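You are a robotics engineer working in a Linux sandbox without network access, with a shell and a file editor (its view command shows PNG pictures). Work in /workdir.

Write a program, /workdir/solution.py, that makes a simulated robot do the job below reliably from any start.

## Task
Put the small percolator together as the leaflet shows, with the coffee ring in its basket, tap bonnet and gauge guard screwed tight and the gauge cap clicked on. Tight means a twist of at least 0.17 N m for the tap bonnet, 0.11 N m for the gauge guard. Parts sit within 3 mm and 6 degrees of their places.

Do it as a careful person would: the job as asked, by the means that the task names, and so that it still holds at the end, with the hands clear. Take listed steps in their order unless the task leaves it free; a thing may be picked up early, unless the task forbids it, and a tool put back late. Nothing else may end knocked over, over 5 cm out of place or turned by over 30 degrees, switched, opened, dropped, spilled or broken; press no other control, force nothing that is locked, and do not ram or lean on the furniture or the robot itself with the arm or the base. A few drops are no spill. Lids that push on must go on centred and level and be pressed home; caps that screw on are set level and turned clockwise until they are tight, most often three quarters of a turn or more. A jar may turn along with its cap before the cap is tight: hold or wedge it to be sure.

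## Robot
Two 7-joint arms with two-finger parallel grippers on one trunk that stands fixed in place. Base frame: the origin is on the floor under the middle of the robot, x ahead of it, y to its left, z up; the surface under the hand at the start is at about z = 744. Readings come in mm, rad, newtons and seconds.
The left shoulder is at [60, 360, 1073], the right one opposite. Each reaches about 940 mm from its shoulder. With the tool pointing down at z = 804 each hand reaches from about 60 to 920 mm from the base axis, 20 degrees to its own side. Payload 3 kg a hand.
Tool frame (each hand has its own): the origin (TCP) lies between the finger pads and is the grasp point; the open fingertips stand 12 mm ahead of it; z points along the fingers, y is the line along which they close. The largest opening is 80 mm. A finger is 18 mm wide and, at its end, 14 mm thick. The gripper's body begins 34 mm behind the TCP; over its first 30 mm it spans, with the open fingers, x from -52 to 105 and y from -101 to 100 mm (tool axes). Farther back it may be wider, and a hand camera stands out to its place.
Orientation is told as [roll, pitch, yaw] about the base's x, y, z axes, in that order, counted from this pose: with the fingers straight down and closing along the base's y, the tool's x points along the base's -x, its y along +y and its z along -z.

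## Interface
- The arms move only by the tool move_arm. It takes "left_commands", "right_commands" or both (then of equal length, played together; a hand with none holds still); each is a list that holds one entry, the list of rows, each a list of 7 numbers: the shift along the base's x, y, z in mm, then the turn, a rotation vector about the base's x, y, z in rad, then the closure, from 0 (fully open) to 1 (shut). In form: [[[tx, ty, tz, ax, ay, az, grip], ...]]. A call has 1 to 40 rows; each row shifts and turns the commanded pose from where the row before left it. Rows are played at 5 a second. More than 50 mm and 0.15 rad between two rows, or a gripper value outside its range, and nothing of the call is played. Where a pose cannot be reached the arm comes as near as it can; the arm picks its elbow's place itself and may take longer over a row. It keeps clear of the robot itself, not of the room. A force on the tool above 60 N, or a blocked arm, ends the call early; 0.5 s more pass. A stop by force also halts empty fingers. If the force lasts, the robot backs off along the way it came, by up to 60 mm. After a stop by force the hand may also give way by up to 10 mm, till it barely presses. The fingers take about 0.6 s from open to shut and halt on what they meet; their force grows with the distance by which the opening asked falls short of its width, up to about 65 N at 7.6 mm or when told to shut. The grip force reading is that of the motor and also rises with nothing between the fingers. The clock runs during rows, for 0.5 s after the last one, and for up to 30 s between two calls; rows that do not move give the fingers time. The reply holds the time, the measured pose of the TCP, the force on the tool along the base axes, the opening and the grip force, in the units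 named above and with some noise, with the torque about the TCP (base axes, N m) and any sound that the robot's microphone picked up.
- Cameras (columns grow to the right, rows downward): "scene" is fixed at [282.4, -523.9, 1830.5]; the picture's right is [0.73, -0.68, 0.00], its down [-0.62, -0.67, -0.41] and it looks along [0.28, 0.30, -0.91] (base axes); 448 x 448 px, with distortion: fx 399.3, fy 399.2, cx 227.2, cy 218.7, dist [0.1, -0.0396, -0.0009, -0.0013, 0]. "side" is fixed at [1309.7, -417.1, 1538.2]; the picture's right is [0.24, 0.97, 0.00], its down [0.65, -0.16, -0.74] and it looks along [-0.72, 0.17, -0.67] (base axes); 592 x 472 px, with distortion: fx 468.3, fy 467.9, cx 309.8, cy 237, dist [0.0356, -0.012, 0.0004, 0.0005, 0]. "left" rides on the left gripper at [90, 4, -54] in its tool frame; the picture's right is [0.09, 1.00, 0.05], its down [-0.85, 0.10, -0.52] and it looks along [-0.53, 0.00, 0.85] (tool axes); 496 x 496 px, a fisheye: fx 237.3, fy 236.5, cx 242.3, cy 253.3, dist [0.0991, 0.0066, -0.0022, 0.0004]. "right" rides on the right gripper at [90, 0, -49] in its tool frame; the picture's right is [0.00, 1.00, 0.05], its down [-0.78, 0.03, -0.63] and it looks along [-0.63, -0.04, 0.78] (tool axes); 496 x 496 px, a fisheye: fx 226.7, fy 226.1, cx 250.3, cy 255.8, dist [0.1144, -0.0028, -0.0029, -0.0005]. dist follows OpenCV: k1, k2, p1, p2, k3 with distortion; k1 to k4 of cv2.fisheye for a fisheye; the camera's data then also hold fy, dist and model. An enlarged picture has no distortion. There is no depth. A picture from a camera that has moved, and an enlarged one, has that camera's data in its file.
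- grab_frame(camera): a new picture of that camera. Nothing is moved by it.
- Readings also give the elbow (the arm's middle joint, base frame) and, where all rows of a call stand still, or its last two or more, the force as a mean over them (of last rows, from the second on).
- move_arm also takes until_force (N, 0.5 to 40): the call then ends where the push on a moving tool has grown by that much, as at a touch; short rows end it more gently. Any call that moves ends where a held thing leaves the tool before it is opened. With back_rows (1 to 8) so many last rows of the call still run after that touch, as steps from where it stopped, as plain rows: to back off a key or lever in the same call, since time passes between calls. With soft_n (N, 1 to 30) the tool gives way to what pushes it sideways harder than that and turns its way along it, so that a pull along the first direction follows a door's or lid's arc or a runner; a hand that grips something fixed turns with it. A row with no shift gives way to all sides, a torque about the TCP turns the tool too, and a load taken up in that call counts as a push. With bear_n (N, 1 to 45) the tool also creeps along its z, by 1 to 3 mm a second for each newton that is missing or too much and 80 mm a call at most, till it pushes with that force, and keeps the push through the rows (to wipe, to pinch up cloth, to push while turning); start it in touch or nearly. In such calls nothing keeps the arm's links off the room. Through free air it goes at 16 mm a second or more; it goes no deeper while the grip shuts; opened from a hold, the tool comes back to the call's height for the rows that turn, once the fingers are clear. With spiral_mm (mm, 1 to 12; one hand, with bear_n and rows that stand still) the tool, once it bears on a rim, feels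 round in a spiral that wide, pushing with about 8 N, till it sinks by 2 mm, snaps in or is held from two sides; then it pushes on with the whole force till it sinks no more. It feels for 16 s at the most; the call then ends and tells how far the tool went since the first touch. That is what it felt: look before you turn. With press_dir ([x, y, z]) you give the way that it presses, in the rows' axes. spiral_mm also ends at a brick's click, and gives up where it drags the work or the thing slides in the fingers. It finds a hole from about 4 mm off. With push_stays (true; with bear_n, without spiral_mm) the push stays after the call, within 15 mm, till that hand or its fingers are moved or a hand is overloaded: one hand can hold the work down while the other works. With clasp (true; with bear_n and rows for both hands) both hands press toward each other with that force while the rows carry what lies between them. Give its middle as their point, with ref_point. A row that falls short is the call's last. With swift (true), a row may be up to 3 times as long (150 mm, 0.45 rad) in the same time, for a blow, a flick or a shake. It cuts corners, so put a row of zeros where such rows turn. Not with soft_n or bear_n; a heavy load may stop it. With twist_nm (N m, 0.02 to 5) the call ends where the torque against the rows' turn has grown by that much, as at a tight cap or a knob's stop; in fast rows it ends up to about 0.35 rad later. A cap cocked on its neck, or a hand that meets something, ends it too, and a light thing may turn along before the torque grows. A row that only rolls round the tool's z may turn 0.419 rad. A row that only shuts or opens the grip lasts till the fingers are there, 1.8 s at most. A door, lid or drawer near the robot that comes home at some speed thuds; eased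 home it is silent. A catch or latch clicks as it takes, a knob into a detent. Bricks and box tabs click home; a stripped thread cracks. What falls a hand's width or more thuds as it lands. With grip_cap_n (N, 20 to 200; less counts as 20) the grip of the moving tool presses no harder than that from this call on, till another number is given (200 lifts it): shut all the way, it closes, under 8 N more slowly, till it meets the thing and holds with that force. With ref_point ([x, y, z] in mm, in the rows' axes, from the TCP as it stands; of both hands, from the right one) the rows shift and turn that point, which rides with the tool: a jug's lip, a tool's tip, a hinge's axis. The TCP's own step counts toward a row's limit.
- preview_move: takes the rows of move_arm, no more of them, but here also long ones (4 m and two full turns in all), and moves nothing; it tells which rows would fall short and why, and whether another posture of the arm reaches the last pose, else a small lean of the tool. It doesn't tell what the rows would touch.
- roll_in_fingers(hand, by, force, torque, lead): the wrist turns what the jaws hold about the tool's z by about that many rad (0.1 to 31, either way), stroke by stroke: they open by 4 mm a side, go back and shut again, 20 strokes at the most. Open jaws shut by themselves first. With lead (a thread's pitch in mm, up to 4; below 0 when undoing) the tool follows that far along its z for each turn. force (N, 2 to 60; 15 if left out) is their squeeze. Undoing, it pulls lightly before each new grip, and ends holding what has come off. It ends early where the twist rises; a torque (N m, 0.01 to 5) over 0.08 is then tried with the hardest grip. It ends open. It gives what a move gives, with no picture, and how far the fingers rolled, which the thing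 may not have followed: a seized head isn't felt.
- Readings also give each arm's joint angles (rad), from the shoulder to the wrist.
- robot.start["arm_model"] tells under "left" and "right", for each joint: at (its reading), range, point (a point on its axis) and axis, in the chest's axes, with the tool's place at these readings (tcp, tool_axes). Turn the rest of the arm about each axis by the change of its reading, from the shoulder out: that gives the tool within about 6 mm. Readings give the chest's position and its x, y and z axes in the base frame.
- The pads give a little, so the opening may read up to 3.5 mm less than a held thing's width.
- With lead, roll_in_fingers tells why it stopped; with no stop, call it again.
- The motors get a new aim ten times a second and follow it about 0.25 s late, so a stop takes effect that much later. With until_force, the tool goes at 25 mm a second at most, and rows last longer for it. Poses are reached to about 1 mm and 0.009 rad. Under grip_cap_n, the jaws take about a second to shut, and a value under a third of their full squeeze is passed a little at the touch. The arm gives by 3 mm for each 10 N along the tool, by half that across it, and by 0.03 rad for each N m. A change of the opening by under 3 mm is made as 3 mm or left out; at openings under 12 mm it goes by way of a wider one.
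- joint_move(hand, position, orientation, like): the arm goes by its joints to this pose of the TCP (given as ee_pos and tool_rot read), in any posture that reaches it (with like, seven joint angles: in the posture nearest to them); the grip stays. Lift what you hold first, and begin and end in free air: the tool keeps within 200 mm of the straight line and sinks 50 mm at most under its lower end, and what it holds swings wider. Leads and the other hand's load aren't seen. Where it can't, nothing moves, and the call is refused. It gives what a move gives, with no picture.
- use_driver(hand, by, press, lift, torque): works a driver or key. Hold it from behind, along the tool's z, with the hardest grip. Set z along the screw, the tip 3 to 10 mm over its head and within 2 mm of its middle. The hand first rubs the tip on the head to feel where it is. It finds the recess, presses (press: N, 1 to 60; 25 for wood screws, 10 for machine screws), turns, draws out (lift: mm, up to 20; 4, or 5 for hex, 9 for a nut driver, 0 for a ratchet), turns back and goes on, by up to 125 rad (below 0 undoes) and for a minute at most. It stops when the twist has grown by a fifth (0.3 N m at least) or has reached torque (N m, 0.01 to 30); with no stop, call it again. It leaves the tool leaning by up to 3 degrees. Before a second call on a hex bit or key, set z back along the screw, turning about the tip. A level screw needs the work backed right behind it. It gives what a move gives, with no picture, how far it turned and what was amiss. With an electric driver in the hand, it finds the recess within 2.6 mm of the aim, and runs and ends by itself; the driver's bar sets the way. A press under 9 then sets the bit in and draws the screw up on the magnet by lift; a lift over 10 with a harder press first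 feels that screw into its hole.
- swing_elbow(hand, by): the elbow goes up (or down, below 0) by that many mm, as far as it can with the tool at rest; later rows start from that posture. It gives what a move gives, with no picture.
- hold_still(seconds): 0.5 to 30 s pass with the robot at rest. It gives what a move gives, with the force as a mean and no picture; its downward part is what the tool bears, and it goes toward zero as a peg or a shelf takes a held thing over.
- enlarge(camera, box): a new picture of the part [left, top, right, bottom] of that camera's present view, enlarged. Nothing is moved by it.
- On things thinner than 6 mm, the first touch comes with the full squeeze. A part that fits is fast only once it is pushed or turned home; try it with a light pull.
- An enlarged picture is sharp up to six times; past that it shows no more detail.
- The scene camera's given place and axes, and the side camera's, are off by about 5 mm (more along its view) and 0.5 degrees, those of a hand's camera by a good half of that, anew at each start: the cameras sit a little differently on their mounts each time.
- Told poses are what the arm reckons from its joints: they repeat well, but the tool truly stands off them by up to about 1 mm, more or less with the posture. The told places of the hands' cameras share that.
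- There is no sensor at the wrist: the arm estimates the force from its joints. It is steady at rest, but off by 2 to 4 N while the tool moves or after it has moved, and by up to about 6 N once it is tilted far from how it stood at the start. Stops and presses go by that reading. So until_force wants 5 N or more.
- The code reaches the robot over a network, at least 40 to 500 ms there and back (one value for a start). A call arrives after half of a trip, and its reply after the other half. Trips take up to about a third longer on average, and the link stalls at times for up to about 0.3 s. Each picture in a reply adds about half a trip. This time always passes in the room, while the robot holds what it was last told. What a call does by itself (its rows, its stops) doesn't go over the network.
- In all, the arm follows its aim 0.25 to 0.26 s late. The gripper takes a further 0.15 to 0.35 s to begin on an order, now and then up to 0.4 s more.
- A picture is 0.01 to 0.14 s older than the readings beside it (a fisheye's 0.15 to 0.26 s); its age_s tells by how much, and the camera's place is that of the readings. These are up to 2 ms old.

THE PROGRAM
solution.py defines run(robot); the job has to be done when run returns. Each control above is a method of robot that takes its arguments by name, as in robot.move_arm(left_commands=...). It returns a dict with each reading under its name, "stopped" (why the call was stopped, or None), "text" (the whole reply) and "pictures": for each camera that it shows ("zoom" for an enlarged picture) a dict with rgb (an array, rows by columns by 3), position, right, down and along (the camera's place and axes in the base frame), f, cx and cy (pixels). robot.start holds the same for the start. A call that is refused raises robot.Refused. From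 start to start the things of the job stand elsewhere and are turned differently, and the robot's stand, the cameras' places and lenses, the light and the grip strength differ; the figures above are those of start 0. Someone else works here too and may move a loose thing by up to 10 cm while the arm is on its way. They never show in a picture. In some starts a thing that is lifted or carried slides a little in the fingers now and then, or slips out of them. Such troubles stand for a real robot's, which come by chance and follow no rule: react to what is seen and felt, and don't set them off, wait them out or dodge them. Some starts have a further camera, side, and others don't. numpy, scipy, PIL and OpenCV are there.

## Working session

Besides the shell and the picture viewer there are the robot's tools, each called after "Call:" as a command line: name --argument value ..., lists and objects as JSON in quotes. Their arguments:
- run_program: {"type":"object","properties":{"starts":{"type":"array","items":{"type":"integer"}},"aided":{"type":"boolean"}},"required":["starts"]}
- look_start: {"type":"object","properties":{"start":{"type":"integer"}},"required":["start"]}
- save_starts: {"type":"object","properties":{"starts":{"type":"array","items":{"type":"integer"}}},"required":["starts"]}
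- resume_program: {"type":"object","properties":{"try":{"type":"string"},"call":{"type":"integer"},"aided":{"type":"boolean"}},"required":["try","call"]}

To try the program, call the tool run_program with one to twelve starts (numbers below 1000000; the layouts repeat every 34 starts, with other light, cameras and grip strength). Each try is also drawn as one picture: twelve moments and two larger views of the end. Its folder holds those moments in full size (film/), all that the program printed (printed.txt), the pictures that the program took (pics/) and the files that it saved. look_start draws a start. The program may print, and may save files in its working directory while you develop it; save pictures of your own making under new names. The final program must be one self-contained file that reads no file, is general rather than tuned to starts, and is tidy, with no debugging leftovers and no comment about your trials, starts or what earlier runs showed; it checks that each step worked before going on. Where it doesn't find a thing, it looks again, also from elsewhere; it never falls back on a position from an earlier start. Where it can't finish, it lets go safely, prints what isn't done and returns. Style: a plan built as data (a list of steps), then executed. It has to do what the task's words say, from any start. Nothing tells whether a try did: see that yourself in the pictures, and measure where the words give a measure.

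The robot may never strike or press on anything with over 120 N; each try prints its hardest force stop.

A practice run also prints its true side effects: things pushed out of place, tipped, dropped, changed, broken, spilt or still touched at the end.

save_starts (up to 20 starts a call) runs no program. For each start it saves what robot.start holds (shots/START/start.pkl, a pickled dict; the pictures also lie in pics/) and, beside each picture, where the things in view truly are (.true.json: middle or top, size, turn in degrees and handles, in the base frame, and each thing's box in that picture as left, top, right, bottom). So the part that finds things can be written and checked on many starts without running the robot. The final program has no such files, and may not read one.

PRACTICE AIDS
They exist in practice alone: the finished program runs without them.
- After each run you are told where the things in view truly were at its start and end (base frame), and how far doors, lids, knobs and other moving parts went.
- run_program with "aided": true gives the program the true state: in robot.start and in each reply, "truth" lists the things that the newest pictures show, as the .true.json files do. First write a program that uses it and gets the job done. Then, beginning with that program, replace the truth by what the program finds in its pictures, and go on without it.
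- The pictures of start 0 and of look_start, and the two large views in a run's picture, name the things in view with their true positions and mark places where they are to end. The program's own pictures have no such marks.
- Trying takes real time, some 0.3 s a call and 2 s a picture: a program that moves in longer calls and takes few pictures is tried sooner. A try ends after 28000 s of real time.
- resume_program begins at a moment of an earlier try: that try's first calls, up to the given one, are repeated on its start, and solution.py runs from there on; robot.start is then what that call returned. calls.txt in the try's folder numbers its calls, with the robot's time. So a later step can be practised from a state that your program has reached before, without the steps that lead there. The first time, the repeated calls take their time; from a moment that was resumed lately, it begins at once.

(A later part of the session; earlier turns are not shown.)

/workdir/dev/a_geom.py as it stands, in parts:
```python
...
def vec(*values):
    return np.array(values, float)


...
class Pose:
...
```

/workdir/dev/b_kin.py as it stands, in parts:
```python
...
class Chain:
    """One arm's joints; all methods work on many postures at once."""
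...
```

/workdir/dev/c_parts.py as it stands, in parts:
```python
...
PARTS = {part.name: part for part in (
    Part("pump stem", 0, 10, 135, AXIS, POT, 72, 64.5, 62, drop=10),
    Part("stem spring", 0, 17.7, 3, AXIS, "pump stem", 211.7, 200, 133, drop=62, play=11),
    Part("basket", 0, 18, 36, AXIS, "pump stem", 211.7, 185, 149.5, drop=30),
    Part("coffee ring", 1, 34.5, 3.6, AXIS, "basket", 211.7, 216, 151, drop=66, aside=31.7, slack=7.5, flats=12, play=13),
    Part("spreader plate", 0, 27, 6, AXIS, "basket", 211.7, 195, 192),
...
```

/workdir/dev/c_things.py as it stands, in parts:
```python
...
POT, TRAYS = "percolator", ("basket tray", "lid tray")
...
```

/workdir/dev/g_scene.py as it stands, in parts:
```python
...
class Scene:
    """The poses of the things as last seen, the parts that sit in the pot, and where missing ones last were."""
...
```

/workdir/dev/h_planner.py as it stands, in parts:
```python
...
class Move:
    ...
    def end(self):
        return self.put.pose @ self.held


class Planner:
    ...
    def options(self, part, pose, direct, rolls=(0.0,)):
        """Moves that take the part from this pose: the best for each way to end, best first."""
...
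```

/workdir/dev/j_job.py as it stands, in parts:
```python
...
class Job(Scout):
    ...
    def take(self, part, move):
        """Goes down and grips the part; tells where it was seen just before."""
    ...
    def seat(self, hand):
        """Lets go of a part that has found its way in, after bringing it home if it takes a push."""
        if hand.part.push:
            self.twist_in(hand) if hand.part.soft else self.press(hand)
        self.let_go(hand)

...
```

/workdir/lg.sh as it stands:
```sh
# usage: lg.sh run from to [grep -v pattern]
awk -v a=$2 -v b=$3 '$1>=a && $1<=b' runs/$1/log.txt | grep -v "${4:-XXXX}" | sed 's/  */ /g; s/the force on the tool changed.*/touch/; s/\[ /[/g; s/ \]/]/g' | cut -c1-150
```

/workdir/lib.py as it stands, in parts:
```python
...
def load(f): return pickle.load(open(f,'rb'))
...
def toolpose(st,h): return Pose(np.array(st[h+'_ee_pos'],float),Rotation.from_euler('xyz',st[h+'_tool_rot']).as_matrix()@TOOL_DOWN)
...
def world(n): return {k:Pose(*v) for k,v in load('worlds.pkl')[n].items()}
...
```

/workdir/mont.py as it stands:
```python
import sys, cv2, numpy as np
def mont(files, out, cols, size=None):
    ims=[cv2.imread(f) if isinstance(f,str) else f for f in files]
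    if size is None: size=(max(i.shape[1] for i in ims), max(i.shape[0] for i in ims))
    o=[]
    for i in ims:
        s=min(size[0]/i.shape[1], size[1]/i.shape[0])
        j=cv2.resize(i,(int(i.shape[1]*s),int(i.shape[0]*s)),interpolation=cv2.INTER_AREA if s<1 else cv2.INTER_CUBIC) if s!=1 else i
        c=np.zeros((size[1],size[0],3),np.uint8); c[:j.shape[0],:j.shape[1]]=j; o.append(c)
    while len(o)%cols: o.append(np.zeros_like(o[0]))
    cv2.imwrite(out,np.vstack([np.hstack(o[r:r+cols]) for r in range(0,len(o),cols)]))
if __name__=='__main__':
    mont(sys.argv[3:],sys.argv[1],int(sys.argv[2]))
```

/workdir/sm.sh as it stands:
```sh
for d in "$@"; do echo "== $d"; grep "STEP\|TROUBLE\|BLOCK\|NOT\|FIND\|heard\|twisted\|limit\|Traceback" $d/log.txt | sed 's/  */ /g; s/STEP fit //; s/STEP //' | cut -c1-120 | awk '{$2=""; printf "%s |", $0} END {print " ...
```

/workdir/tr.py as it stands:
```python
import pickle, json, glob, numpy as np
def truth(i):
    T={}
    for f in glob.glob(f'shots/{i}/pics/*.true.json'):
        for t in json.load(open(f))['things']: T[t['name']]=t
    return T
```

```bash
cd /workdir && cat t7.py lib.py && cat dev/g_scene.py dev/i_scout.py
```

```text
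from lib import *
from types import SimpleNamespace as NS
for n in map(int,sys.argv[1:]):
    S=load(f'shots/{n}/start.pkl'); W=world(n); z=W[POT].p[2]
    sc=Scene(z); sc.poses=W
    H={h:NS(chain=Chain(S,h),aim=toolpose(S,h),side=h,offset=lambda s:99,bracket=Pose(vec(90,0,-50)),part=None) for h in('left','right')}
    P=Planner(list(H.values()),sc); t0=time.time(); o=[]
    for s in PARTS.values():
        txt=s.name.split()[-1][:4]+' '
        if any(k in s.name for k in os.environ.get('ONLY',' ,a,e,i').split(',')):
          try:
            for k in range(3):
                m=P.move(s)
                if not m: raise Trouble
                then=m.put.pose@m.take.pose.inverse()@W[s.name]
                txt+='%s%d%s/%.1f'%(m.hand.side[0]+("~%d~"%np.degrees(m.take.roll) if m.take.roll else ""),round(np.degrees(m.take.tilt)),'>%d'%np.degrees(m.put.tilt) if W[s.name].lean>.3 else '',m.take.cost+m.put.cost)
                if m.direct:
                    if then.p[2]-z-s.rest>3: txt+='/%d'%(then.p[2]-z-s.rest)
                    break
                W[s.name]=then; txt+=' RELAY '
          except Trouble: txt+='NONE'
        W[s.name]=sc.seat(s,s.home); sc.seated.append(s.name)
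        if s.thread and 'ONLY' not in os.environ:
            h,st,a=P.sweep(s); txt+=' [%s%d %d]'%(h.side[0],np.degrees(st.tilt),np.degrees(a)+.5)
        o+=[txt] if len(txt)>5 else []
        if s.name==os.environ.get("UPTO"): break
    print(n,*o,'%.0fs'%(time.time()-t0),flush=True)
import pickle,glob,time,sys,json,os
from mont import mont
from tr import truth
for f in os.environ.get('PARTS','a_geom b_kin c_shapes c_things c_parts d_vision d_hand e_plan g_scene h_planner').split():
    exec(compile(open(f'dev/{f}.py').read(),f'dev/{f}.py','exec'))
class _D:
    def __getattr__(s,n): return lambda *a,**k: None
D=_D()
np.set_printoptions(suppress=True,precision=2,linewidth=200)
def load(f): return pickle.load(open(f,'rb'))
TRUE = {"pump stem": "pump stem", "stem spring": "stem spring", "basket": "coffee basket", "coffee ring": "coffee filter ring",
        "spreader plate": "spreader plate", "lid": "percolator lid", "seat cup": "tap seat cup", "tap spring": "tap spring",
        "bonnet": "tap bonnet", "gauge guard": "gauge guard", "sight tube": "sight tube", "gauge cap": "gauge cap"}
def world_of(T):
    if isinstance(T,list): T={t['name']:t for t in T}
    W = {}
    for n, m in TRUE.items():
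        if m in T:
            t = T[m]
            R = turn(rad(t["yaw"]) * UP) @ turn(vec(0, rad(t["tilt"]), 0))
            W[n] = Pose(vec(*t["centre"]) - R[:, 2] * t["size"][2] / 2, R)
    if "small percolator" in T:
        t = T["small percolator"]; a = rad(t["yaw"])
        W["percolator"] = upright((t["centre"][0] - 28.5 * sin(a), t["centre"][1] + 28.5 * cos(a), t["foot_top_z"][0]), a - pi / 2)
    for n in ("basket tray", "lid tray"):
        if n in T:
            W[n] = upright((*T[n]["centre"][:2], T[n]["foot_top_z"][0]), rad(T[n]["yaw"]+90))
    if "percolator leaflet" in T:
        t = T["percolator leaflet"]; a = rad(t["yaw"] + 90)
        W["leaflet"] = upright(vec(*t["centre"][:2], t["foot_top_z"][0]) - 96 * level(a), a)
    return W
def draw(view,items,s=1,things=(),crop=None,gamma=.75):
    im=cv2.resize((255*(view.rgb[:,:,::-1]/255.)**gamma).astype(np.uint8),None,fx=s,fy=s,interpolation=cv2.INTER_CUBIC); U=[]
    for shape,pose in items:
        p,t,_=edges_in_sight(shape,pose,view,things)
        if not len(p): continue
        m=view.match(pose.out(p)[None],(t@pose.R.T)[None],.3*view.scale(pose.p))[0]
        for u,k in zip(view.project(pose.out(p)),m):
            cv2.circle(im,tuple(int(v) for v in np.rint(((u+.5)*s-.5)*8)),int(6*max(1,s*.7)),(0,255,0) if k>.35 else (255,0,255),-1,cv2.LINE_AA,3); U.append(u*s)
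    if crop and U:
        U=np.array(U); c=(U.min(0)+U.max(0))/2; h=(U.max(0)-U.min(0)).max()/2+crop*s; a=np.maximum(c-h,0).astype(int); b=(c+h).astype(int); im=im[a[1]:b[1],a[0]:b[0]]
    return im
def cont(view):
    return cv2.cvtColor((255*norm(view.contours)).astype(np.uint8),cv2.COLOR_GRAY2BGR)
def toolpose(st,h): return Pose(np.array(st[h+'_ee_pos'],float),Rotation.from_euler('xyz',st[h+'_tool_rot']).as_matrix()@TOOL_DOWN)
def survey(i):
    D=load(f'runs/010_start{i}/survey.pkl'); V={}
    for h in ('left','right'):
        m,q=find_mount([View(D[f'{h}_fin{s}'][0]) for s in (1,-1)],toolpose(D[h+'_0'][1],h),80.)
        for k,(c,st) in D.items():
            if k.startswith(h): V[k]=View(c,m,[(hand_shape(80.),toolpose(st,h))])
        V[h]=(m,q)
    return V
SURVEYS=[0,1,4,9,12,13,14,16,21,27,29,31]
def closeups():
    out=[]
    for i in (8,28,6,14):
        D=load(f'runs/015_start{i}/views.pkl'); M={}
        for h in ('left','right'):
            M[h],q=find_mount([View(D[f'{h}_fin{s}'][0]) for s in (1,-1)],toolpose(D[h+'_0'][1],h),80.)
        for k,(c,st,T,h) in D.items():
            if k.endswith(':z'):
                cov=[(hand_shape(80.),toolpose(st,h))]; f=D.get(k[:-1]+'f')
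                out.append((i,k.split(':')[1],View(c,M[h],cov),f and View(f[0],M[h],cov),world_of(T)))
    return out
def others(W,*n): return [(SHAPES[k],p) for k,p in W.items() if k not in n]
def spinfit(shape,pose,V,doubt,th,reach):
    d=list(doubt); 
    if shape.spins>1 and pose.lean<.5: d[5]=.5
    return max((Fitting(shape,pose@upright((0,0,0),k*2*pi/shape.spins),V,d,th).solve(reach) for k in range(shape.spins)),key=lambda f:f.match)
def world(n): return {k:Pose(*v) for k,v in load('worlds.pkl')[n].items()}
def topdown(sc,mark=None,half=260):
    m=sc.relief().maps[0]-sc.table; im=cv2.applyColorMap((np.sqrt(m.clip(0)/270)*255).clip(0,255).astype(np.uint8),cv2.COLORMAP_TURBO)
    c=((sc.poses[mark].p[:2]-Relief.CORNER)/2).astype(int); cv2.circle(im,(int(c[1]),int(c[0])),9,(255,255,255),1); h=half//2
    return im[c[0]-h:c[0]+h,c[1]-h:c[1]+h][::-1,::-1].copy()
# ---------------------------------------------------------------- what stands where

TABLE = 740.0  # the table's rough height, till it is measured
SHOVE = 120.0  # how far someone else may have moved a part


class Scene:
    """The poses of the things as last seen, the parts that sit in the pot, and where missing ones last were."""

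    def __init__(self, table):
        self.table, self.poses, self.seated, self.last = table, {}, [], {}

    def loose(self):
        return {name: pose for name, pose in self.poses.items() if name in PARTS and name not in self.seated}

    def cloud(self, name):
        return self.poses[name].out(SHAPES[name].cloud)

    def forget(self, name):
        self.last[name] = self.poses.pop(name).p

    def things(self, *without):
        return [(SHAPES[name], pose) for name, pose in self.poses.items() if name not in without]

    def relief(self, *without):
        return Relief(self.table, [pose.out(shape.cloud) for shape, pose in self.things(*without)])

    def note(self, name, pose):
        """Parts that sit in the pot go with it."""
        for part in self.seated if name == POT else ():
            self.poses[part] = pose @ self.poses[POT].inverse() @ self.poses[part]
        self.poses[name] = pose

    def note_with_pot(self, name, pose):
        """Notes a part that is fast on the pot, and so tells where the pot stands."""
        self.note(POT, self.poses[POT].shifted((pose.p - self.seat(PARTS[name], 0).p) * (1, 1, 0)))
        self.note(name, pose)

    def seat(self, part, height):
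        return self.poses[POT] @ Pose(part.seat + height * UP)

    def at_seat(self, part, pose):
        return norm(self.seat(part, 0).into(pose.p)[:2]) < 12 and pose.p[2] > self.table + 50

    def depth(self, part, pose=None):
        """The height of a part's foot in the pot, if it is at its seat."""
        pose = pose or self.poses[part.name]
        return pose.p[2] - self.poses[POT].p[2] if self.at_seat(part, pose) else np.inf

    def off_trays(self, points):
        """How far each point lies outside the nearest tray."""
        return np.min([np.full(len(points), np.inf)] + [np.abs(self.poses[name].into(points)[:, :2]).max(1) - 138
                                                        for name in TRAYS if name in self.poses], 0)

    def ground(self, middle, radius, step):
        """Points on the table and the trays' floors."""
        points = lattice(*[span(-radius, radius, step)] * 2, [0])
        points = points[norm(points) <= radius] + vec(*middle[:2], self.table)
        return points + np.multiply.outer(self.off_trays(points) < 0, TRAY_FLOOR * UP)

    def free_spots(self, part):
        """The roomiest spots on the trays and between them, at some distance from each other."""
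        ends = [self.poses[name].p for name in TRAYS]
        points = self.ground(np.mean(ends, 0), 650, 12)
        off, between = self.off_trays(points), cKDTree(along(*ends, 10)).query(points)[0] < 110
        points = points[(off < -part.shape.radius - 20) | (off > part.shape.radius + 15) & between]
        others = np.concatenate([pose.out(shape.cloud[::5]) for shape, pose in self.things(part.name)])
        others = others[others[:, 2] > self.table + TRAY_FLOOR + 3]
        tall = others[others[:, 2] > self.table + 35]
        room = np.minimum(cKDTree(others[:, :2]).query(points[:, :2])[0] - part.shape.radius,
                          cKDTree(tall[:, :2]).query(points[:, :2])[0] / 3)
        spots, least = [], 0.4 * room.max()
        while len(spots) < 8 and room.max() >= least:
            spots.append(points[room.argmax()])
            room[norm(points - spots[-1]) < 70] = -np.inf
        return np.array(spots)

    def fit(self, name, guess, views, reach, spin=False):
        """Fits a thing that rests on the table or a tray."""
        shape = SHAPES[name]
        if guess.lean > 0.3:
            doubt, turns = (reach, reach, 1.5, 0.08, 0.08, 0.15), 1
        else:
            swing = 0.3 if shape.spins > 1 else reach / 150 * (len(shape.pieces) > 1)
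            doubt, turns = (reach, reach, 0.8 * (name not in TRAYS), 0, 0, swing), shape.spins if spin else 1
        return best_of(Fitting(shape, guess @ upright(AXIS, 2 * pi * k / turns), views, doubt, self.things(name)).solve(reach)
                       for k in range(turns))

    def refine(self, name, views, reach, least=SEEN):
        """Notes a better pose for a known thing if these views show it; tells whether they do."""
        fit = self.fit(name, self.poses[name], views, reach, spin=True)
        D.fit("refine", name, fit, self.poses[name])  #D
        if fit.match > least:
            self.note(name, fit.pose)
        return fit.match > least

    def level(self, views, near):
        """Fits the pot near one of these poses, and by the empty pot the table's height; tells if its turn is sure."""
        empty = not self.seated
        body = best_of(Fitting(POT_BODY, pose, views, (8, 8, 8 * empty, 0, 0, 0)).solve(10) for pose in near)
        turns = [upright(AXIS, yaw) for yaw in span(0, 2 * pi, 0.04)]
        turned = max((Fitting(POT_FITTINGS, guess, views, (2, 2, 2 * empty, 0, 0, 0.04)).solve(4)
                      for guess in scan(POT_FITTINGS, body.pose.p[None], turns, views, 2, 6)),
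                     key=lambda fit: (fit.match - 0.12) * fit.count)
        fit = Fitting(SHAPES[POT], turned.pose, views, (3, 3, 3 * empty, 0, 0, 0.02)).solve(3)
        D.fit("level %.2f %d" % (turned.match, turned.count), POT, fit, fit.pose, None, TAP)  #D
        if fit.match > 0.15:
            self.table = fit.pose.p[2]
            self.note(POT, fit.pose)
            for name in {*TRAYS, "leaflet"} & set(self.poses):
                self.poses[name] = self.poses[name].shifted((self.table - self.poses[name].p[2]) * UP)
        return turned.match > FAINT and turned.count > 300

    def sketch(self, views):
        """Roughly finds the pot, the trays at its sides and the leaflet behind; tells whether all are known."""
        self.level(views, scan(POT_BODY, self.ground(vec(650, -100), 520, 8), [ORIGIN], views, 7, 3))
        for name, beside, way in ((TRAYS[0], POT, (-50, 300)), (TRAYS[1], POT, (-80, -300)), ("leaflet", TRAYS[0], (260, 0))):
            if beside in self.poses:
                guesses = self.guesses(name, views, self.poses[beside].p[:2] + way, 280, STANDING, 4)
                fit = best_of((self.fit(name, guess, views, 13) for guess in guesses), 1)
                D.fit("sketch", name, fit, fit.pose)  #D
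                if fit.likeness(1) > 0.22:
                    self.note(name, fit.pose)
        return {POT, *TRAYS, "leaflet"} <= set(self.poses)

    def turn_trays(self):
        """A tray's outline is the same four ways round; the part in its first holder tells which it is."""
        for tray, part in zip(TRAYS, ("pump stem", "gauge guard")):
            holder = SHAPES[tray].pieces[-2].at.p
            self.poses[tray] = min((self.poses[tray] @ upright(AXIS, k * pi / 2) for k in range(4)),
                                   key=lambda pose: norm(pose.out(holder) - self.poses[part].p))

    def guesses(self, name, views, middle, radius, rests, count):
        """Where in this circle the thing may be, by these views."""
        shape = SHAPES[name]
        step = 0.75 * np.sqrt(shape.size)
        places = self.ground(middle, radius, step)
        if shape.size > 100:
            places[:, 2] = self.table
        poses = []
        for lean, roll in np.radians(rests):
            axes = turn(vec(0, lean, 0)) @ turn(roll * UP)
            foot = -axes @ shape.middle * (1, 1, 0) - (shape.cloud @ axes[2]).min() * UP if lean else AXIS
            yaws = np.arange(0, 2 * pi, 1.6 * step / shape.size) if lean else shape.yaws
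            poses += [upright(AXIS, yaw) @ Pose(foot, axes) for yaw in yaws]
        if shape.size < 100:
            places = places[self.relief(name, *TRAYS).lack(places[:, None], 6, 0) < 0.5]
            places = places[views[0].shows(places + poses[0].out(shape.middle), self.things(name, *TRAYS))]
        return scan(shape, places, poses, views, 0.6 * step, count)


# ---------------------------------------------------------------- getting about and looking

class Scout:
    """Moves the hands about and keeps the scene up to date."""

    def __init__(self, robot):
        self.robot, self.scene = robot, Scene(TABLE)
        self.hands = [Hand(robot, side) for side in ("left", "right")]
        self.planner = Planner(self.hands, self.scene)

    def berth(self, hand):
        """Where a hand waits out of the way."""
        bearing = 0.85 * np.sign(hand.chain.shoulder[1])
        return Stance(vec(*(hand.chain.shoulder + 400 * level(bearing))[:2], self.scene.table + HIGH), bearing)

    def way(self, hand, start, goal):
        load = load_of(hand.part, hand.held) if hand.part else finger_points(hand.gap, hand.gap)
        return route(hand.chain, self.scene.relief(), start, goal, load)

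    def travel(self, hand, goal):
        way = [goal] if hand.offset(goal) < 10 else self.way(hand, hand.stance, goal)
        if not way:
            via = replace(self.berth(hand), yaw=0.0).shifted(vec(150, -hand.chain.shoulder[1], 0))
            legs = self.way(hand, hand.stance, via), self.way(hand, via, goal)
            if not all(legs):
                raise Trouble(f"the {hand.side} hand has no free way")
            way = legs[0] + legs[1]
        other = self.hands[hand is self.hands[0]]
        if min((stance.p[1] - other.aim.p[1]) * np.sign(hand.chain.shoulder[1]) for stance in way) < 430:
            self.park(other)
        D.log("  travel", hand.side, goal.p, np.degrees(goal.angles).round())  #D
        hand.follow(way)

    def park(self, hand):
        if hand.offset(self.berth(hand)) > 30:
            way = self.way(hand, hand.stance, self.berth(hand))
            if not way:
                raise Trouble(f"the {hand.side} hand has no free way")
            hand.follow(way)

    def visit(self, point, height, tried):
        """Takes a hand to where it sees the point from a new side."""
        hand, stance = self.planner.lookout(vec(*point[:2], self.scene.table), height, tried)
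        self.travel(hand, stance)
        tried.append(hand.pose.out(hand.bracket.p))
        return hand

    def survey(self):
        """Finds the pot, the trays, the leaflet and all parts."""
        scene, tried = self.scene, []
        for hand in self.hands:
            calibrated = hand.calibrate()
            if hand.aim.p[2] < TABLE + HIGH or not calibrated:
                hand.shift(max(TABLE + HIGH - hand.aim.p[2], 30) * UP)
            calibrated or hand.calibrate()
        views = [hand.frame() for hand in self.hands]
        views += [View(picture) for name, picture in self.robot.start["pictures"].items() if name in ("scene", "side")]
        for point in ((600, 200), (600, -400), (750, -100), None):
            if scene.sketch(views):
                break
            if not point:
                raise Trouble("the pot, the trays and the leaflet were not all found")
            views.append(self.visit(point, HIGH, tried).frame())
        D.scene(scene)  #D
        pot = [hand.zoom(scene.cloud(POT), 20) for hand in self.hands]
        scene.level(pot, [scene.poses[POT]])
        for index, tray in enumerate(TRAYS):
            hand = self.visit(scene.poses[tray].p, HIGH, [])
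            pot.append(hand.zoom(scene.cloud(POT)))
            sure = scene.level(pot, [scene.poses[POT]])
            frame = hand.frame()
            for name in (tray, "leaflet"):
                scene.refine(name, [frame], 10)
            self.search(hand, [name for name in PARTS if PARTS[name].tray == index], scene.poses[tray].p, 300, frame)
            tried.append(frame.eye)
        if not sure:
            self.find_pot(pot, 20)
        for name in PARTS:
            if name not in scene.poses and not self.find(name, scene.poses[TRAYS[PARTS[name].tray]].p, 300, tried):
                raise Trouble(f"the {name} was not found")
        scene.turn_trays()
        D.scene(scene)  #D

    def find_pot(self, views, radius):
        """Seeks the pot within this radius from one side after another, till its place and its turn are sure."""
        scene, last, tried = self.scene, self.scene.poses[POT], [view.eye for view in views]
        for _ in range(4):
            views = views[-1:] + [self.visit(last.p, HIGH + 30, tried).zoom(last.out(SHAPES[POT].cloud), radius)]
            places = last.p + lattice(*[span(-radius, radius, 8)] * 2, [0])
            if scene.level(views, scan(POT_BODY, places, [ORIGIN], views, 7, 2)) and len(views) > 1:
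                return
        raise DeadEnd("the pot with its tap and gauge was not found")

    def examine(self, hand, name, pose, reach=4):
        view = hand.zoom(pose.out(SHAPES[name].cloud), reach + 6)
        fit = self.scene.fit(name, pose, [view], reach, spin=True)
        D.fit("examine", name, fit, pose)  #D
        return fit

    def spot(self, hand, name, areas):
        """Seeks a part in these (view, middle, radius), and notes it if an enlarged view bears it out."""
        scene, best, pose = self.scene, SEEN, None
        unlikely = 0.0 if PARTS[name].tippy or name in scene.last else 0.12
        for rests, handicap in ((STANDING, 0.0), (SHAPES[name].lying, unlikely)):
            if rests and best < SURE:
                fits = [scene.fit(name, guess, [view], 5) for view, middle, radius in areas
                        for guess in scene.guesses(name, [view], middle, radius, rests, 5 if len(areas) == 1 else 2)]
                for fit in sorted(fits, key=lambda fit: -fit.likeness(0.75))[:3]:
                    if fit.likeness(0.75) > 0.15 and fit.sight > 0.4 and best < SURE:
                        fit = self.examine(hand, name, fit.pose)
                        if fit.likeness(0.35) - handicap > best and fit.sight > 0.4:
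                            best, pose = fit.likeness(0.35) - handicap, fit.pose
        if pose:
            scene.note(name, pose)

    def search(self, hand, names, middle, radius, frame=None):
        """Seeks these parts in a circle from where the hand is: first all of it at once, then piece by piece."""
        middle, names = vec(*middle[:2], self.scene.table), sorted(names, key=lambda name: -SHAPES[name].size)
        pieces = [(middle + 0.7 * radius * way, 0.5 * radius) for way in [AXIS, *level(np.arange(6) * pi / 3)]]
        for circles in [[(middle, radius)]] + [pieces] * (radius > 200):
            names = [name for name in names if name not in self.scene.poses]
            areas = [(frame or hand.frame() if size > 200 else hand.zoom(at + circle(size, 20), 20), at, size)
                     for at, size in circles if names]
            for name in names:
                self.spot(hand, name, areas)

    def find(self, name, near, radius, tried=()):
        """Seeks a part from one place after another, first around the given point."""
        tried, scene = list(tried), self.scene
        around = sorted((scene.poses[thing].p for thing in (POT, *TRAYS)), key=lambda point: norm(point - near))
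        D.log("FIND", name, near, radius)  #D
        for middle, size, height in ([(near, radius, CLEAR + 50), (near, 300, HIGH), (near, radius, CLEAR + 50)]
                                     + [(point, 350, HIGH) for point in around]):
            missing = [other for other in PARTS if other not in scene.poses]
            self.search(self.visit(middle, height, tried), missing, middle, size)
            if name in scene.poses:
                return True
        return False

    def review(self, hand, point, sought):
        """Checks what stands around a point and seeks, once, what is gone; tells whether all was in its place."""
        frame, scene = hand.frame(), self.scene
        before = {name: pose for name, pose in scene.loose().items() if name not in sought}
        for tray in TRAYS:
            if norm((scene.poses[tray].p - point)[:2]) < 260:
                scene.refine(tray, [frame], 3)
        for name, pose in before.items():
            fit = scene.fit(name, pose, [frame], 3) if norm((pose.p - point)[:2]) < 260 else best_of([])
            if fit.sight > 0.6 and (fit.likeness(0.75) < SEEN or norm(fit.pose.p - pose.p) > 4):
                D.fit("suspect", name, fit, pose)  #D
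                fit = self.examine(hand, name, pose)
                if fit.match > SEEN:
                    scene.note(name, fit.pose)
                elif fit.match < FAINT and fit.sight > 0.5:
                    scene.forget(name)
                    sought.add(name)
        for name, pose in before.items():
            self.search(hand, [name], pose.p, SHOVE)
        for name, pose in before.items():
            name in scene.poses or self.find(name, pose.p, SHOVE, [frame.eye])
        return (norm(hand.pose.p - frame.tool.p) < 2
                and all(name in scene.poses and norm(scene.poses[name].p - pose.p) < 6 for name, pose in before.items()))
```

```bash
cd /workdir && export OMP_NUM_THREADS=1 OPENBLAS_NUM_THREADS=1 && cat > t8.py <<'EOF'
from lib import *
from types import SimpleNamespace as NS
import itertools
print(sorted(load('worlds.pkl')))
for n in map(int,sys.argv[1:]):
    S=load(f'shots/{n}/start.pkl'); W=world(n); z=W[POT].p[2]
    sc=Scene(z); sc.poses=W
    H={h:NS(chain=Chain(S,h),aim=toolpose(S,h),side=h,offset=lambda s:99,bracket=Pose(vec(90,0,-50)),part=None) for h in('left','right')}
    P=Planner(list(H.values()),sc)
    for s in list(PARTS.values())[:3]:
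        W[s.name]=sc.seat(s,s.home); sc.seated.append(s.name)
    s=PARTS['coffee ring']
    print(n,*['%s%d/%.1f+%.1f/%d'%(m.hand.side[0],round(np.degrees(m.take.tilt)),m.take.cost,m.put.cost,m.end.p[2]-z-s.rest) for m in P.options(s,W[s.name],True)],flush=True)
EOF
(python3 t8.py $(seq 0 16) > o1.txt &  python3 t8.py $(seq 17 33) > o2.txt; wait; cat o1.txt o2.txt | cut -c1-170)
```

```text
[0, 1, 2, 3, 4, 5, 6, 7, 8, 9, 10, 11, 12, 13, 14, 15, 16, 17, 18, 19, 20, 21, 22, 23, 24, 25, 26, 27, 28, 29, 30, 31, 32, 33, 34, 35, 49, 83, 1021, 5004]
0 r-22/2.6+5.0/56 r-29/4.1+5.9/58 r15/7.7+4.4/57 r-15/8.0+4.4/57 r0/12.2+3.8/58 r8/12.4+4.0/57
1 r-22/1.4+5.0/56 r22/2.9+4.9/56 r-29/2.7+5.9/57 r-36/3.9+7.0/58 r15/7.5+4.2/57 r-15/7.6+4.3/57 r0/12.0+3.7/58 r8/12.2+3.8/57 r-8/12.4+3.8/57
2 r22/1.2+5.7/56 r-22/1.4+5.6/57 r-29/2.3+6.5/57 r28/2.0+7.5/58 r-36/3.4+7.8/58 r15/7.5+5.2/57 r-15/7.7+5.1/57 l0/13.4+3.9/58 l-8/13.4+4.0/57
3 r-22/1.3+4.8/56 r22/1.5+5.0/56 r-29/2.4+5.8/57 r-36/3.6+7.0/58 r-15/7.5+4.2/57 r15/7.5+4.3/57 r0/12.0+3.7/58 r-8/12.2+3.8/57 r8/12.2+3.8/57
4 r22/1.2+4.8/56 r-22/1.4+4.9/56 r-29/2.3+6.0/58 r28/2.2+6.7/58 r15/7.8+4.4/57 r0/12.4+3.8/58 r8/12.5+4.0/57
5 r-22/1.6+4.8/56 r-15/7.7+4.3/57 l-29/5.7+7.1/58 l-36/6.8+8.2/58 r0/12.0+3.7/58 r-8/12.2+3.8/57 r8/12.4+4.0/57
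6 l22/4.1+5.4/56 l-22/5.0+5.5/56 r-15/8.1+4.2/57 l28/5.0+7.3/58 r15/8.8+4.4/57 l-29/5.9+6.4/58 l-36/7.2+7.6/58 r-8/13.1+3.8/57 r8/13.5+4.0/57 l0/14.7+4.3/58
7 r-29/3.2+6.1/58 r-36/4.0+7.1/58 r0/12.2+3.8/58 r8/12.4+4.0/57
8 r-22/1.2+4.9/56 r22/1.3+4.9/56 r-15/7.5+4.2/57 r15/7.5+4.2/57 r0/12.0+3.7/58 r-8/12.2+3.9/57 r8/12.2+3.9/57
9 r22/1.7+4.8/56 r-22/1.7+5.0/56 r-29/2.9+6.0/57 r-36/4.1+7.1/58 r15/7.5+4.2/57 r-15/7.6+4.3/57 r0/12.0+3.7/58 r-8/12.2+3.8/57 r8/12.2+3.8/57
10 r-22/1.4+5.0/56 r-29/2.3+5.8/58 r-36/4.4+7.1/58 r-15/7.7+4.4/57 r0/12.2+3.8/58 r-8/12.4+3.9/57 r8/12.4+4.0/57
11 r-22/1.7+4.8/56 r-29/2.8+5.8/57 r-36/4.3+7.0/58 r-15/7.7+4.3/57 r15/7.7+4.4/57 r0/12.2+3.8/58 r-8/12.4+3.9/57 r8/12.4+4.0/57
12 r22/1.3+5.0/56 r-22/1.9+5.0/56 r-29/2.9+5.9/57 r28/2.5+6.7/58 r-36/4.2+7.1/58 r15/7.5+4.3/57 r-15/7.7+4.4/57 r8/12.2+3.9/57 r0/12.3+3.9/58 r-8/12.4+4.0/57
13 r-22/1.5+5.0/56 r-29/3.2+5.9/58 r-15/7.7+4.4/57 r0/12.3+3.9/58 r-8/12.4+4.0/57 r8/12.5+4.0/57
14 r-22/2.1+5.3/57 l22/2.8+4.8/56 r-29/3.1+6.3/57 l28/3.7+6.6/57 r-15/7.5+4.6/57 l15/9.0+4.2/57 r0/12.0+4.1/58 r8/12.3+4.3/57 l-8/14.2+3.9/57
15 r-22/1.4+5.2/56 r-29/2.3+6.2/57 r-36/3.4+7.4/58 r-15/7.7+4.5/57 r15/7.7+4.5/57 r-8/12.3+4.3/57 r8/12.4+4.2/57
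16 r-22/1.8+4.9/56 r-29/2.7+6.0/58 l22/3.8+5.2/56 r-36/3.9+7.0/58 l28/4.6+7.0/56 r15/7.7+4.4/57 r-15/7.9+4.3/57 r0/12.4+3.9/58 r-8/12.4+3.9/57 r8/12.5+4.0/57
[0, 1, 2, 3, 4, 5, 6, 7, 8, 9, 10, 11, 12, 13, 14, 15, 16, 17, 18, 19, 20, 21, 22, 23, 24, 25, 26, 27, 28, 29, 30, 31, 32, 33, 34, 35, 49, 83, 1021, 5004]
17 r22/1.2+4.8/56 r-22/1.4+5.0/56 r-29/2.4+5.8/57 r28/2.0+6.6/58 r15/7.5+4.2/57 r-15/7.5+4.2/57 r0/12.0+3.7/58 r-8/12.2+3.8/57 r8/12.2+3.8/57
18 r-22/1.3+4.8/56 r22/1.5+4.8/56 r-29/2.4+5.9/57 r-15/7.5+4.2/57 r15/7.5+4.2/57 r-36/4.6+7.0/58 l28/5.1+7.2/58 r0/12.0+3.7/58 r-8/12.2+3.8/57 r8/12.2+3.8/57
19 r22/1.2+4.8/57 r-22/1.5+5.0/56 r28/2.0+6.6/57 r-29/3.1+5.8/57 r-36/3.4+7.1/58 r15/7.5+4.2/57 r-15/7.5+4.2/57 r0/12.0+3.7/58 r8/12.2+3.8/57 r-8/12.2+3.8/57
20 r22/1.3+4.8/56 r-22/1.4+4.9/56 r-29/2.4+5.8/58 r28/2.5+6.6/58 r-36/3.9+7.0/58 r15/7.5+4.2/57 r-15/7.5+4.2/57 r0/12.0+3.7/58 r-8/12.2+3.8/57 r8/12.2+3.8/57
21 r-22/1.6+4.9/56 r-29/2.9+5.9/58 r-36/4.0+7.0/58 r15/7.8+4.4/57 r-15/8.2+4.3/57 r0/12.2+3.7/58 r8/12.5+3.9/57 r-8/12.5+3.9/57
22 r22/1.2+4.8/56 r-22/1.4+5.0/56 r-29/2.8+6.0/57 r28/2.2+6.6/57 r15/7.5+4.2/57 r-15/7.5+4.3/57 r0/12.0+3.7/58 r8/12.2+3.8/57 r-8/12.2+3.9/57
23 r-22/2.3+4.9/56 r15/7.7+4.4/57 r-15/7.8+4.4/57 r0/12.2+3.8/58 r-8/12.4+4.0/57 r8/12.4+4.0/57
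24 r-22/1.4+5.3/56 r-29/2.7+6.3/57 r-15/7.7+4.6/57 l-36/5.5+7.3/58 r0/12.2+4.1/58 r-8/12.4+4.2/57 r8/12.4+4.2/57
25 r-22/1.4+5.0/56 r-29/2.2+5.9/57 r-36/3.4+7.1/58 r-15/7.7+4.3/57 r0/12.2+3.8/58 r-8/12.3+3.9/57 r8/12.4+4.0/57
26 r-22/1.5+5.0/56 r-29/2.4+5.9/58 r22/3.5+5.0/56 r-36/3.6+7.0/58 r-15/7.7+4.3/57 r15/7.7+4.4/57 r0/12.1+3.7/58 r-8/12.3+3.9/57 r8/12.4+4.0/57
27 r22/1.3+4.9/56 r-22/1.4+4.8/56 r28/2.3+6.6/57 r-29/3.0+5.8/57 r15/7.5+4.2/57 r-15/7.5+4.2/57 r0/12.0+3.7/58 r-8/12.2+3.8/57 r8/12.2+3.8/57
28 r-22/1.4+5.0/56 r-29/2.2+5.9/58 r-36/3.8+7.1/58 r-15/7.6+4.3/57 r15/7.7+4.3/57 r0/12.2+3.8/58 r-8/12.4+3.9/57 r8/12.4+3.9/57
29 r22/1.3+4.8/56 r-22/2.0+5.1/56 r28/2.1+6.6/57 r15/7.5+4.2/57 r-15/7.5+4.2/57 r0/12.0+3.7/58 r8/12.2+3.8/57 r-8/12.2+3.8/57
30 r-22/1.6+4.8/56 r22/2.0+4.9/56 r-29/2.4+5.9/58 r-36/4.6+7.0/58 r-15/7.7+4.4/57 r15/7.7+4.4/57 r0/12.3+3.9/58 r-8/12.4+4.0/57 r8/12.4+4.0/57
31 r22/1.3+4.8/56 r28/2.3+6.7/58 r15/7.5+4.2/57 r-36/4.5+7.0/58 r-15/7.5+4.2/57 r8/12.2+3.8/57 r0/12.3+3.8/58 r-8/12.4+4.0/57
32 r-22/3.3+5.0/56 r-29/4.2+5.9/57 r-36/5.0+7.0/58 r-15/8.4+4.3/57 r15/9.8+4.4/57 r0/12.5+3.8/58 r8/12.5+3.9/57 r-8/12.9+3.9/57
33 r22/1.2+4.8/56 r-22/1.4+5.0/56 r-29/2.3+5.9/56 r28/2.0+6.7/58 r15/7.6+4.2/57 r-36/4.7+7.1/58 r-15/7.7+4.3/57 r0/12.0+3.7/58 r-8/12.2+3.8/57 r8/12.2+3.8/57
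```

```bash
cd /workdir && sh sm.sh runs/040_start* | sed 's/twisted \[[^]]*\]/tw/g; s/F \[[^]]*\] gap [0-9.]*//g; s/> move_arm None//g' | sed 's/^0  survey.*coffee ring |/../' | cut -c1-1100
```

```text
== runs/040_start18
..200  spreader plate |231  lid |261  seat cup |286  tw to 75.87  |290  plumb seat cup |292  tap spring |322  bonnet |355  screw bonnet 0.17 |462  gauge guard |489  screw gauge guard 0.11 |576  sight tube |600  gauge cap |622   heard: snap |
== runs/040_start19
..151  spreader plate |176  lid |203  seat cup |227  tw to 73.45  |231  plumb seat cup |233  tap spring |259  bonnet |285  screw bonnet 0.17 |378  gauge guard |410  screw gauge guard 0.11 |508  sight tube |530  gauge cap |552   heard: snap |
== runs/040_start22
..194  spreader plate |218  lid |247  seat cup |280  tw to 73.18  |284  plumb seat cup |286  tap spring |301  TROUBLE the tap spring cannot reach its place as it lies in the fingers |325  TROUBLE the tap spring cannot reach its place as it lies in the fingers |357  bonnet |381  screw bonnet 0.17 |469  gauge guard |498  screw gauge guard 0.11 |622  sight tube |644  gauge cap |667   heard: snap |
== runs/040_start23
..168  spreader plate |192  lid |219  seat cup |245  tw to 72.46  |249  plumb seat cup |255  tap spring |286  bonnet |316  screw bonnet 0.17 |403  gauge guard |426  screw gauge guard 0.11 |511  sight tube |532  gauge cap |552   heard: snap |
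== runs/040_start24
..165  spreader plate |191  lid |221  seat cup |249  tw to 72.47  |253  plumb seat cup |255  tap spring |278  bonnet |312  screw bonnet 0.17 |416  gauge guard |448  screw gauge guard 0.11 |534  sight tube |556  gauge cap |580   heard: snap |
== runs/040_start26
..159  spreader plate |188  lid |215  seat cup |240  tw to 76.78  |246  NOT SEATED |257  tw to 76.1  |263  NOT SEATED |273  tw to 106.3  |279  NOT SEATED |290  tw to 74.91  |294  plumb seat cup |317  tw to 72.9  |337  tw to 73.09  |343  tap spring |376  bonnet |399  screw bonnet 0.17 |531  gauge guard |564  screw gauge guard 0.11 |644  sight tube |665  gauge cap |689   heard: snap |
== runs/040_start30
..147  spreader plate |171  lid |199  seat cup |224  tw to 70.46  |228  plumb seat cup |254  tw to 73.08  |261  tap spring |285  bonnet |308  screw bonnet 0.17 |427  gauge guard |454  screw gauge guard 0.11 |540  sight tube |561  gauge cap |583   heard: snap |
== runs/040_start32
..152  spreader plate |180  lid |215  seat cup |250  tw to 72.67  |254  plumb seat cup |258  tap spring |280  TROUBLE the hand met something over the tap spring |359  TROUBLE no hand got over the tap spring |366  TROUBLE the hand met something over the tap spring |451  TROUBLE no hand got over the tap spring |574  BLOCKED 108.88 |583  BLOCKED 109.5 |595  bonnet |629  screw bonnet 0.17 |735  gauge guard |758  screw gauge guard 0.11 |874  sight tube |895  gauge cap |942   heard: snap |
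== runs/040_start33
..154  spreader plate |177  lid |204  seat cup |235  tw to 72.32  |239  plumb seat cup |242  tap spring |266  bonnet |289  screw bonnet 0.17 |385  gauge guard |414  screw gauge guard 0.11 |497  sight tube |518  gauge cap |541   heard: snap |
== runs/040_start61
..142  spreader plate |168  lid |198  seat cup |227  tw to 72.63  |231  plumb seat cup |234  tap spring |270  bonnet |296  screw bonnet 0.17 |406  gauge guard |427  screw gauge guard 0.11 |527  sight tube |548  gauge cap |569   heard: snap |
== runs/040_start62
..177  spreader plate |205  lid |236  seat cup |266  tw to 74.09  |270  plumb seat cup |272  tap spring |349  TROUBLE no hand got over the tap spring |419  TROUBLE no hand got over the tap spring |475  bonnet |500  screw bonnet 0.17 |586  gauge guard |612  screw gauge guard 0.11 |750  sight tube |772  gauge cap |794   heard: snap |
== runs/040_start63
..212  NOT SEATED |
```

```bash
cd /workdir && sh lg.sh 040_start32 258 460 "suspect\|examine\|tray" | head -110
```

```text
 258 364 pot percolator m 0.79 s 0.28 d [0.3 0.2 0.2] lean 0.0 err [-1.5 -1. 1.3] #127
 258 364 plumb seat cup m 0.79 s 0.62 d [-0.1 -0.4 -0.1] lean 1.0 err [-0.5 -0.3 1.2] #128
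 258 364 TRUE [1.28 0.98 74.] tilt 0 yaw 178.0 pot [563.39 -68.52 749.] -85.0
 258 364 STEP fit tap spring
 258 364 plan left direct [-90. 0. 28.] [-15. 0. 28.] 17.65
 259 378 travel left [446.58 365.79 935.] [-90. 0. 28.]
 266 386 travel left [446.58 365.79 830.] [-90. 0. 28.]
 270 388 refine tap spring m 0.76 s 0.90 d [0.1 -0.4 -0.4] lean 0.0 err [0.5 -1.1 -0.5] #135
 270 388 plan left direct [-75. 0. 22.] [0. 0. 22.] 14.45
 270 388 travel left [448.19 364.33 935.] [-75. 0. 22.]
 275 394 travel left [448.19 364.33 830.] [-75. 0. 22.]
 279 396 refine tap spring m 0.84 s 0.83 d [0.4 -1.1 -0.3] lean 0.0 err [0.9 -1.7 -1.1] #142
 279 396 plan left direct [-75. 0. 22.] [0. 0. 22.] 12.24
 280 402 > move_arm stopped in row 13 (left hand): touch
 280 402 TROUBLE the hand met something over the tap spring
 281 404 plan left direct [-75. 0. 22.] [0. 0. 22.] 15.23
 281 404 travel left [448.62 363.68 935.] [-75. 0. 22.]
 285 418 travel left [448.62 363.68 830.] [-75. 0. 22.]
 289 420 refine tap spring m 0.86 s 0.79 d [0.1 -0. -0.1] lean 0.0 err [1. -2. -1.5] #151
 289 420 plan left direct [-90. 0. 22.] [0. 0. 22.] 17.78
 289 420 travel left [447.98 363.33 935.] [-90. 0. 22.]
 293 435 travel left [447.98 363.33 830.] [-90. 0. 22.]
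 297 437 refine tap spring m 0.83 s 0.82 d [0. 0. 0.] lean 0.0 err [0.6 -1.8 -1.5] #156
 297 437 plan left direct [-75. 0. 28.] [-15. -0. 28.] 19.04
 297 437 travel left [448.25 363.97 935.] [-75. 0. 28.]
 302 452 travel left [448.25 363.97 830.] [-75. 0. 28.]
 305 454 refine tap spring m 0.79 s 0.80 d [0.6 -1.6 0.3] lean 0.0 err [1.1 -2. -1.5] #161
 305 454 plan left direct [-105. 0. 28.] [-15. 0. 28.] 14.33
 305 454 travel left [448.52 367.62 935.] [-105. 0. 28.]
 310 460 travel left [448.52 367.62 830.] [-105. 0. 28.]
 314 462 refine tap spring m 0.78 s 0.79 d [0.1 0.2 0.] lean 0.0 err [-0.1 -1.9 -1.4] #168
 314 462 plan left direct [105. 0. -48.] [-180. 0. -48.] 29.25
 314 462 travel left [446.27 368.59 935.] [105. 0. -48.]
 324 486 travel left [446.27 368.59 830.] [105. 0. -48.]
 327 487 refine tap spring m 0.90 s 0.79 d [1.1 1.3 -0.3] lean 0.0 err [1. -0.6 -1.7] #171
 327 487 plan left RELAY [-45. 7. 0.] [-45. 7. 0.] 22.38
 327 487 travel left [447.7 367.11 935.] [-45. 7. 0.]
 337 511 travel left [447.7 367.11 830.] [-45. 7. 0.]
 341 513 refine tap spring m 0.80 s 0.76 d [0.5 -0.4 -0.1] lean 0.0 err [1.5 -1. -1.8] #176
 341 513 plan left direct [-90. 0. 22.] [0. -0. 22.] 18.22
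 341 513 travel left [448.49 364.33 935.] [-90. 0. 22.]
 348 530 travel left [448.49 364.33 830.] [-90. 0. 22.]
 352 532 refine tap spring m 0.86 s 0.79 d [0. 0. 0.] lean 0.0 err [0.4 -1.8 -1.8] #183
 352 532 plan left direct [-75. 0. 22.] [0. 0. 22.] 19.58
 352 532 travel left [448.08 363.56 935.] [-75. 0. 22.]
 356 547 travel left [448.08 363.56 830.] [-75. 0. 22.]
 359 549 refine tap spring m 0.87 s 0.78 d [0.3 0.2 -0.1] lean 0.0 err [0.7 -1.7 -1.9] #186
 359 549 TROUBLE no hand got over the tap spring
 360 551 plan left direct [-75. 0. 22.] [0. 0. 22.] 18.26
 360 551 travel left [448.43 363.75 935.] [-75. 0. 22.]
 362 562 travel left [448.43 363.75 830.] [-75. 0. 22.]
 365 564 refine tap spring m 0.87 s 0.79 d [0.1 -0.2 -0.] lean 0.0 err [0.8 -1.9 -1.9] #189
 365 564 plan left direct [-75. 0. 22.] [0. 0. 22.] 18.18
 366 579 > move_arm stopped in row 13 (left hand): touch
 366 579 TROUBLE the hand met something over the tap spring
 367 580 plan left direct [-105. 0. 22.] [0. -0. 22.] 18.86
 367 580 travel left [447.12 363.51 935.] [-105. 0. 22.]
 372 595 travel left [447.12 363.51 830.] [-105. 0. 22.]
 375 597 refine tap spring m 0.87 s 0.76 d [-0.3 -1.3 0.2] lean 0.0 err [0. -1.9 -1.8] #194
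 375 597 plan left direct [-75. 0. 28.] [-15. 0. 28.] 28.55
 375 597 travel left [447.63 363.82 935.] [-75. 0. 28.]
 380 610 travel left [447.63 363.82 830.] [-75. 0. 28.]
 383 613 refine tap spring m 0.80 s 0.77 d [0.1 -1.6 0.2] lean 0.0 err [0.7 -2.2 -1.8] #199
 383 613 plan left direct [-105. 0. 28.] [-15. 0. 28.] 21.03
 383 613 travel left [448.16 367.41 935.] [-105. 0. 28.]
 388 629 travel left [448.16 367.41 830.] [-105. 0. 28.]
 392 631 refine tap spring m 0.83 s 0.76 d [0.1 0. 0.2] lean 0.0 err [-0.3 -2. -1.5] #206
 392 631 plan left direct [-60. 0. 22.] [0. 0. 22.] 32.71
 392 631 travel left [448.02 363.64 935.] [-60. 0. 22.]
 398 648 travel left [448.02 363.64 830.] [-60. 0. 22.]
 402 651 refine tap spring m 0.85 s 0.79 d [-0. -0.1 -0.1] lean 0.0 err [1.4 -1.8 -1.8] #211
 402 651 plan left direct [-105. 0. 22.] [0. -0. 22.] 14.62
 402 651 travel left [447.73 363.65 935.] [-105. 0. 22.]
 409 659 travel left [447.73 363.65 830.] [-105. 0. 22.]
 413 661 refine tap spring m 0.88 s 0.80 d [-0. 0. -0.] lean 0.0 err [0. -1.6 -1.8] #218
 413 661 plan left direct [-75. 0. 28.] [-15. -0. 28.] 28.55
 413 661 travel left [447.64 364.1 935.] [-75. 0. 28.]
 418 675 travel left [447.64 364.1 830.] [-75. 0. 28.]
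 422 677 refine tap spring m 0.83 s 0.77 d [0. 0.2 0.2] lean 0.0 err [0.8 -2. -1.6] #225
 422 677 plan left direct [-105. 0. 22.] [0. -0. 22.] 15.49
 422 677 travel left [447.15 363.4 935.] [-105. 0. 22.]
 427 693 travel left [447.15 363.4 830.] [-105. 0. 22.]
 430 695 refine tap spring m 0.85 s 0.76 d [-0.7 -1.7 0.] lean 0.0 err [-0.2 -1.9 -1.7] #230
 430 695 plan left direct [105. 0. -48.] [-165. 0. -48.] 41.23
 430 695 travel left [447.15 364.73 935.] [105. 0. -48.]
 448 726 travel left [447.15 364.73 830.] [105. 0. -48.]
 451 727 refine tap spring m 0.89 s 0.83 d [0.8 1.5 -0.3] lean 0.0 err [0.6 -0.4 -1.9] #233
 451 727 TROUBLE no hand got over the tap spring
 452 730 plan left RELAY [80. 7. -22.] [45. 7. -22.] 19.69
 452 730 travel left [447.56 364.84 935.] [80. 7. -22.]
 456 746 travel left [447.56 364.84 830.] [80. 7. -22.]
 459 747 refine tap spring m 0.88 s 0.70 d [-0.4 0.8 -0.2] lean 0.0 err [0.3 0.3 -2.1] #236
 459 747 plan left RELAY [-25. 7. 15.] [-30. 7. 15.] 21.0
 459 747 travel left [442.66 370.04 935.] [-25. 7. 15.]
```

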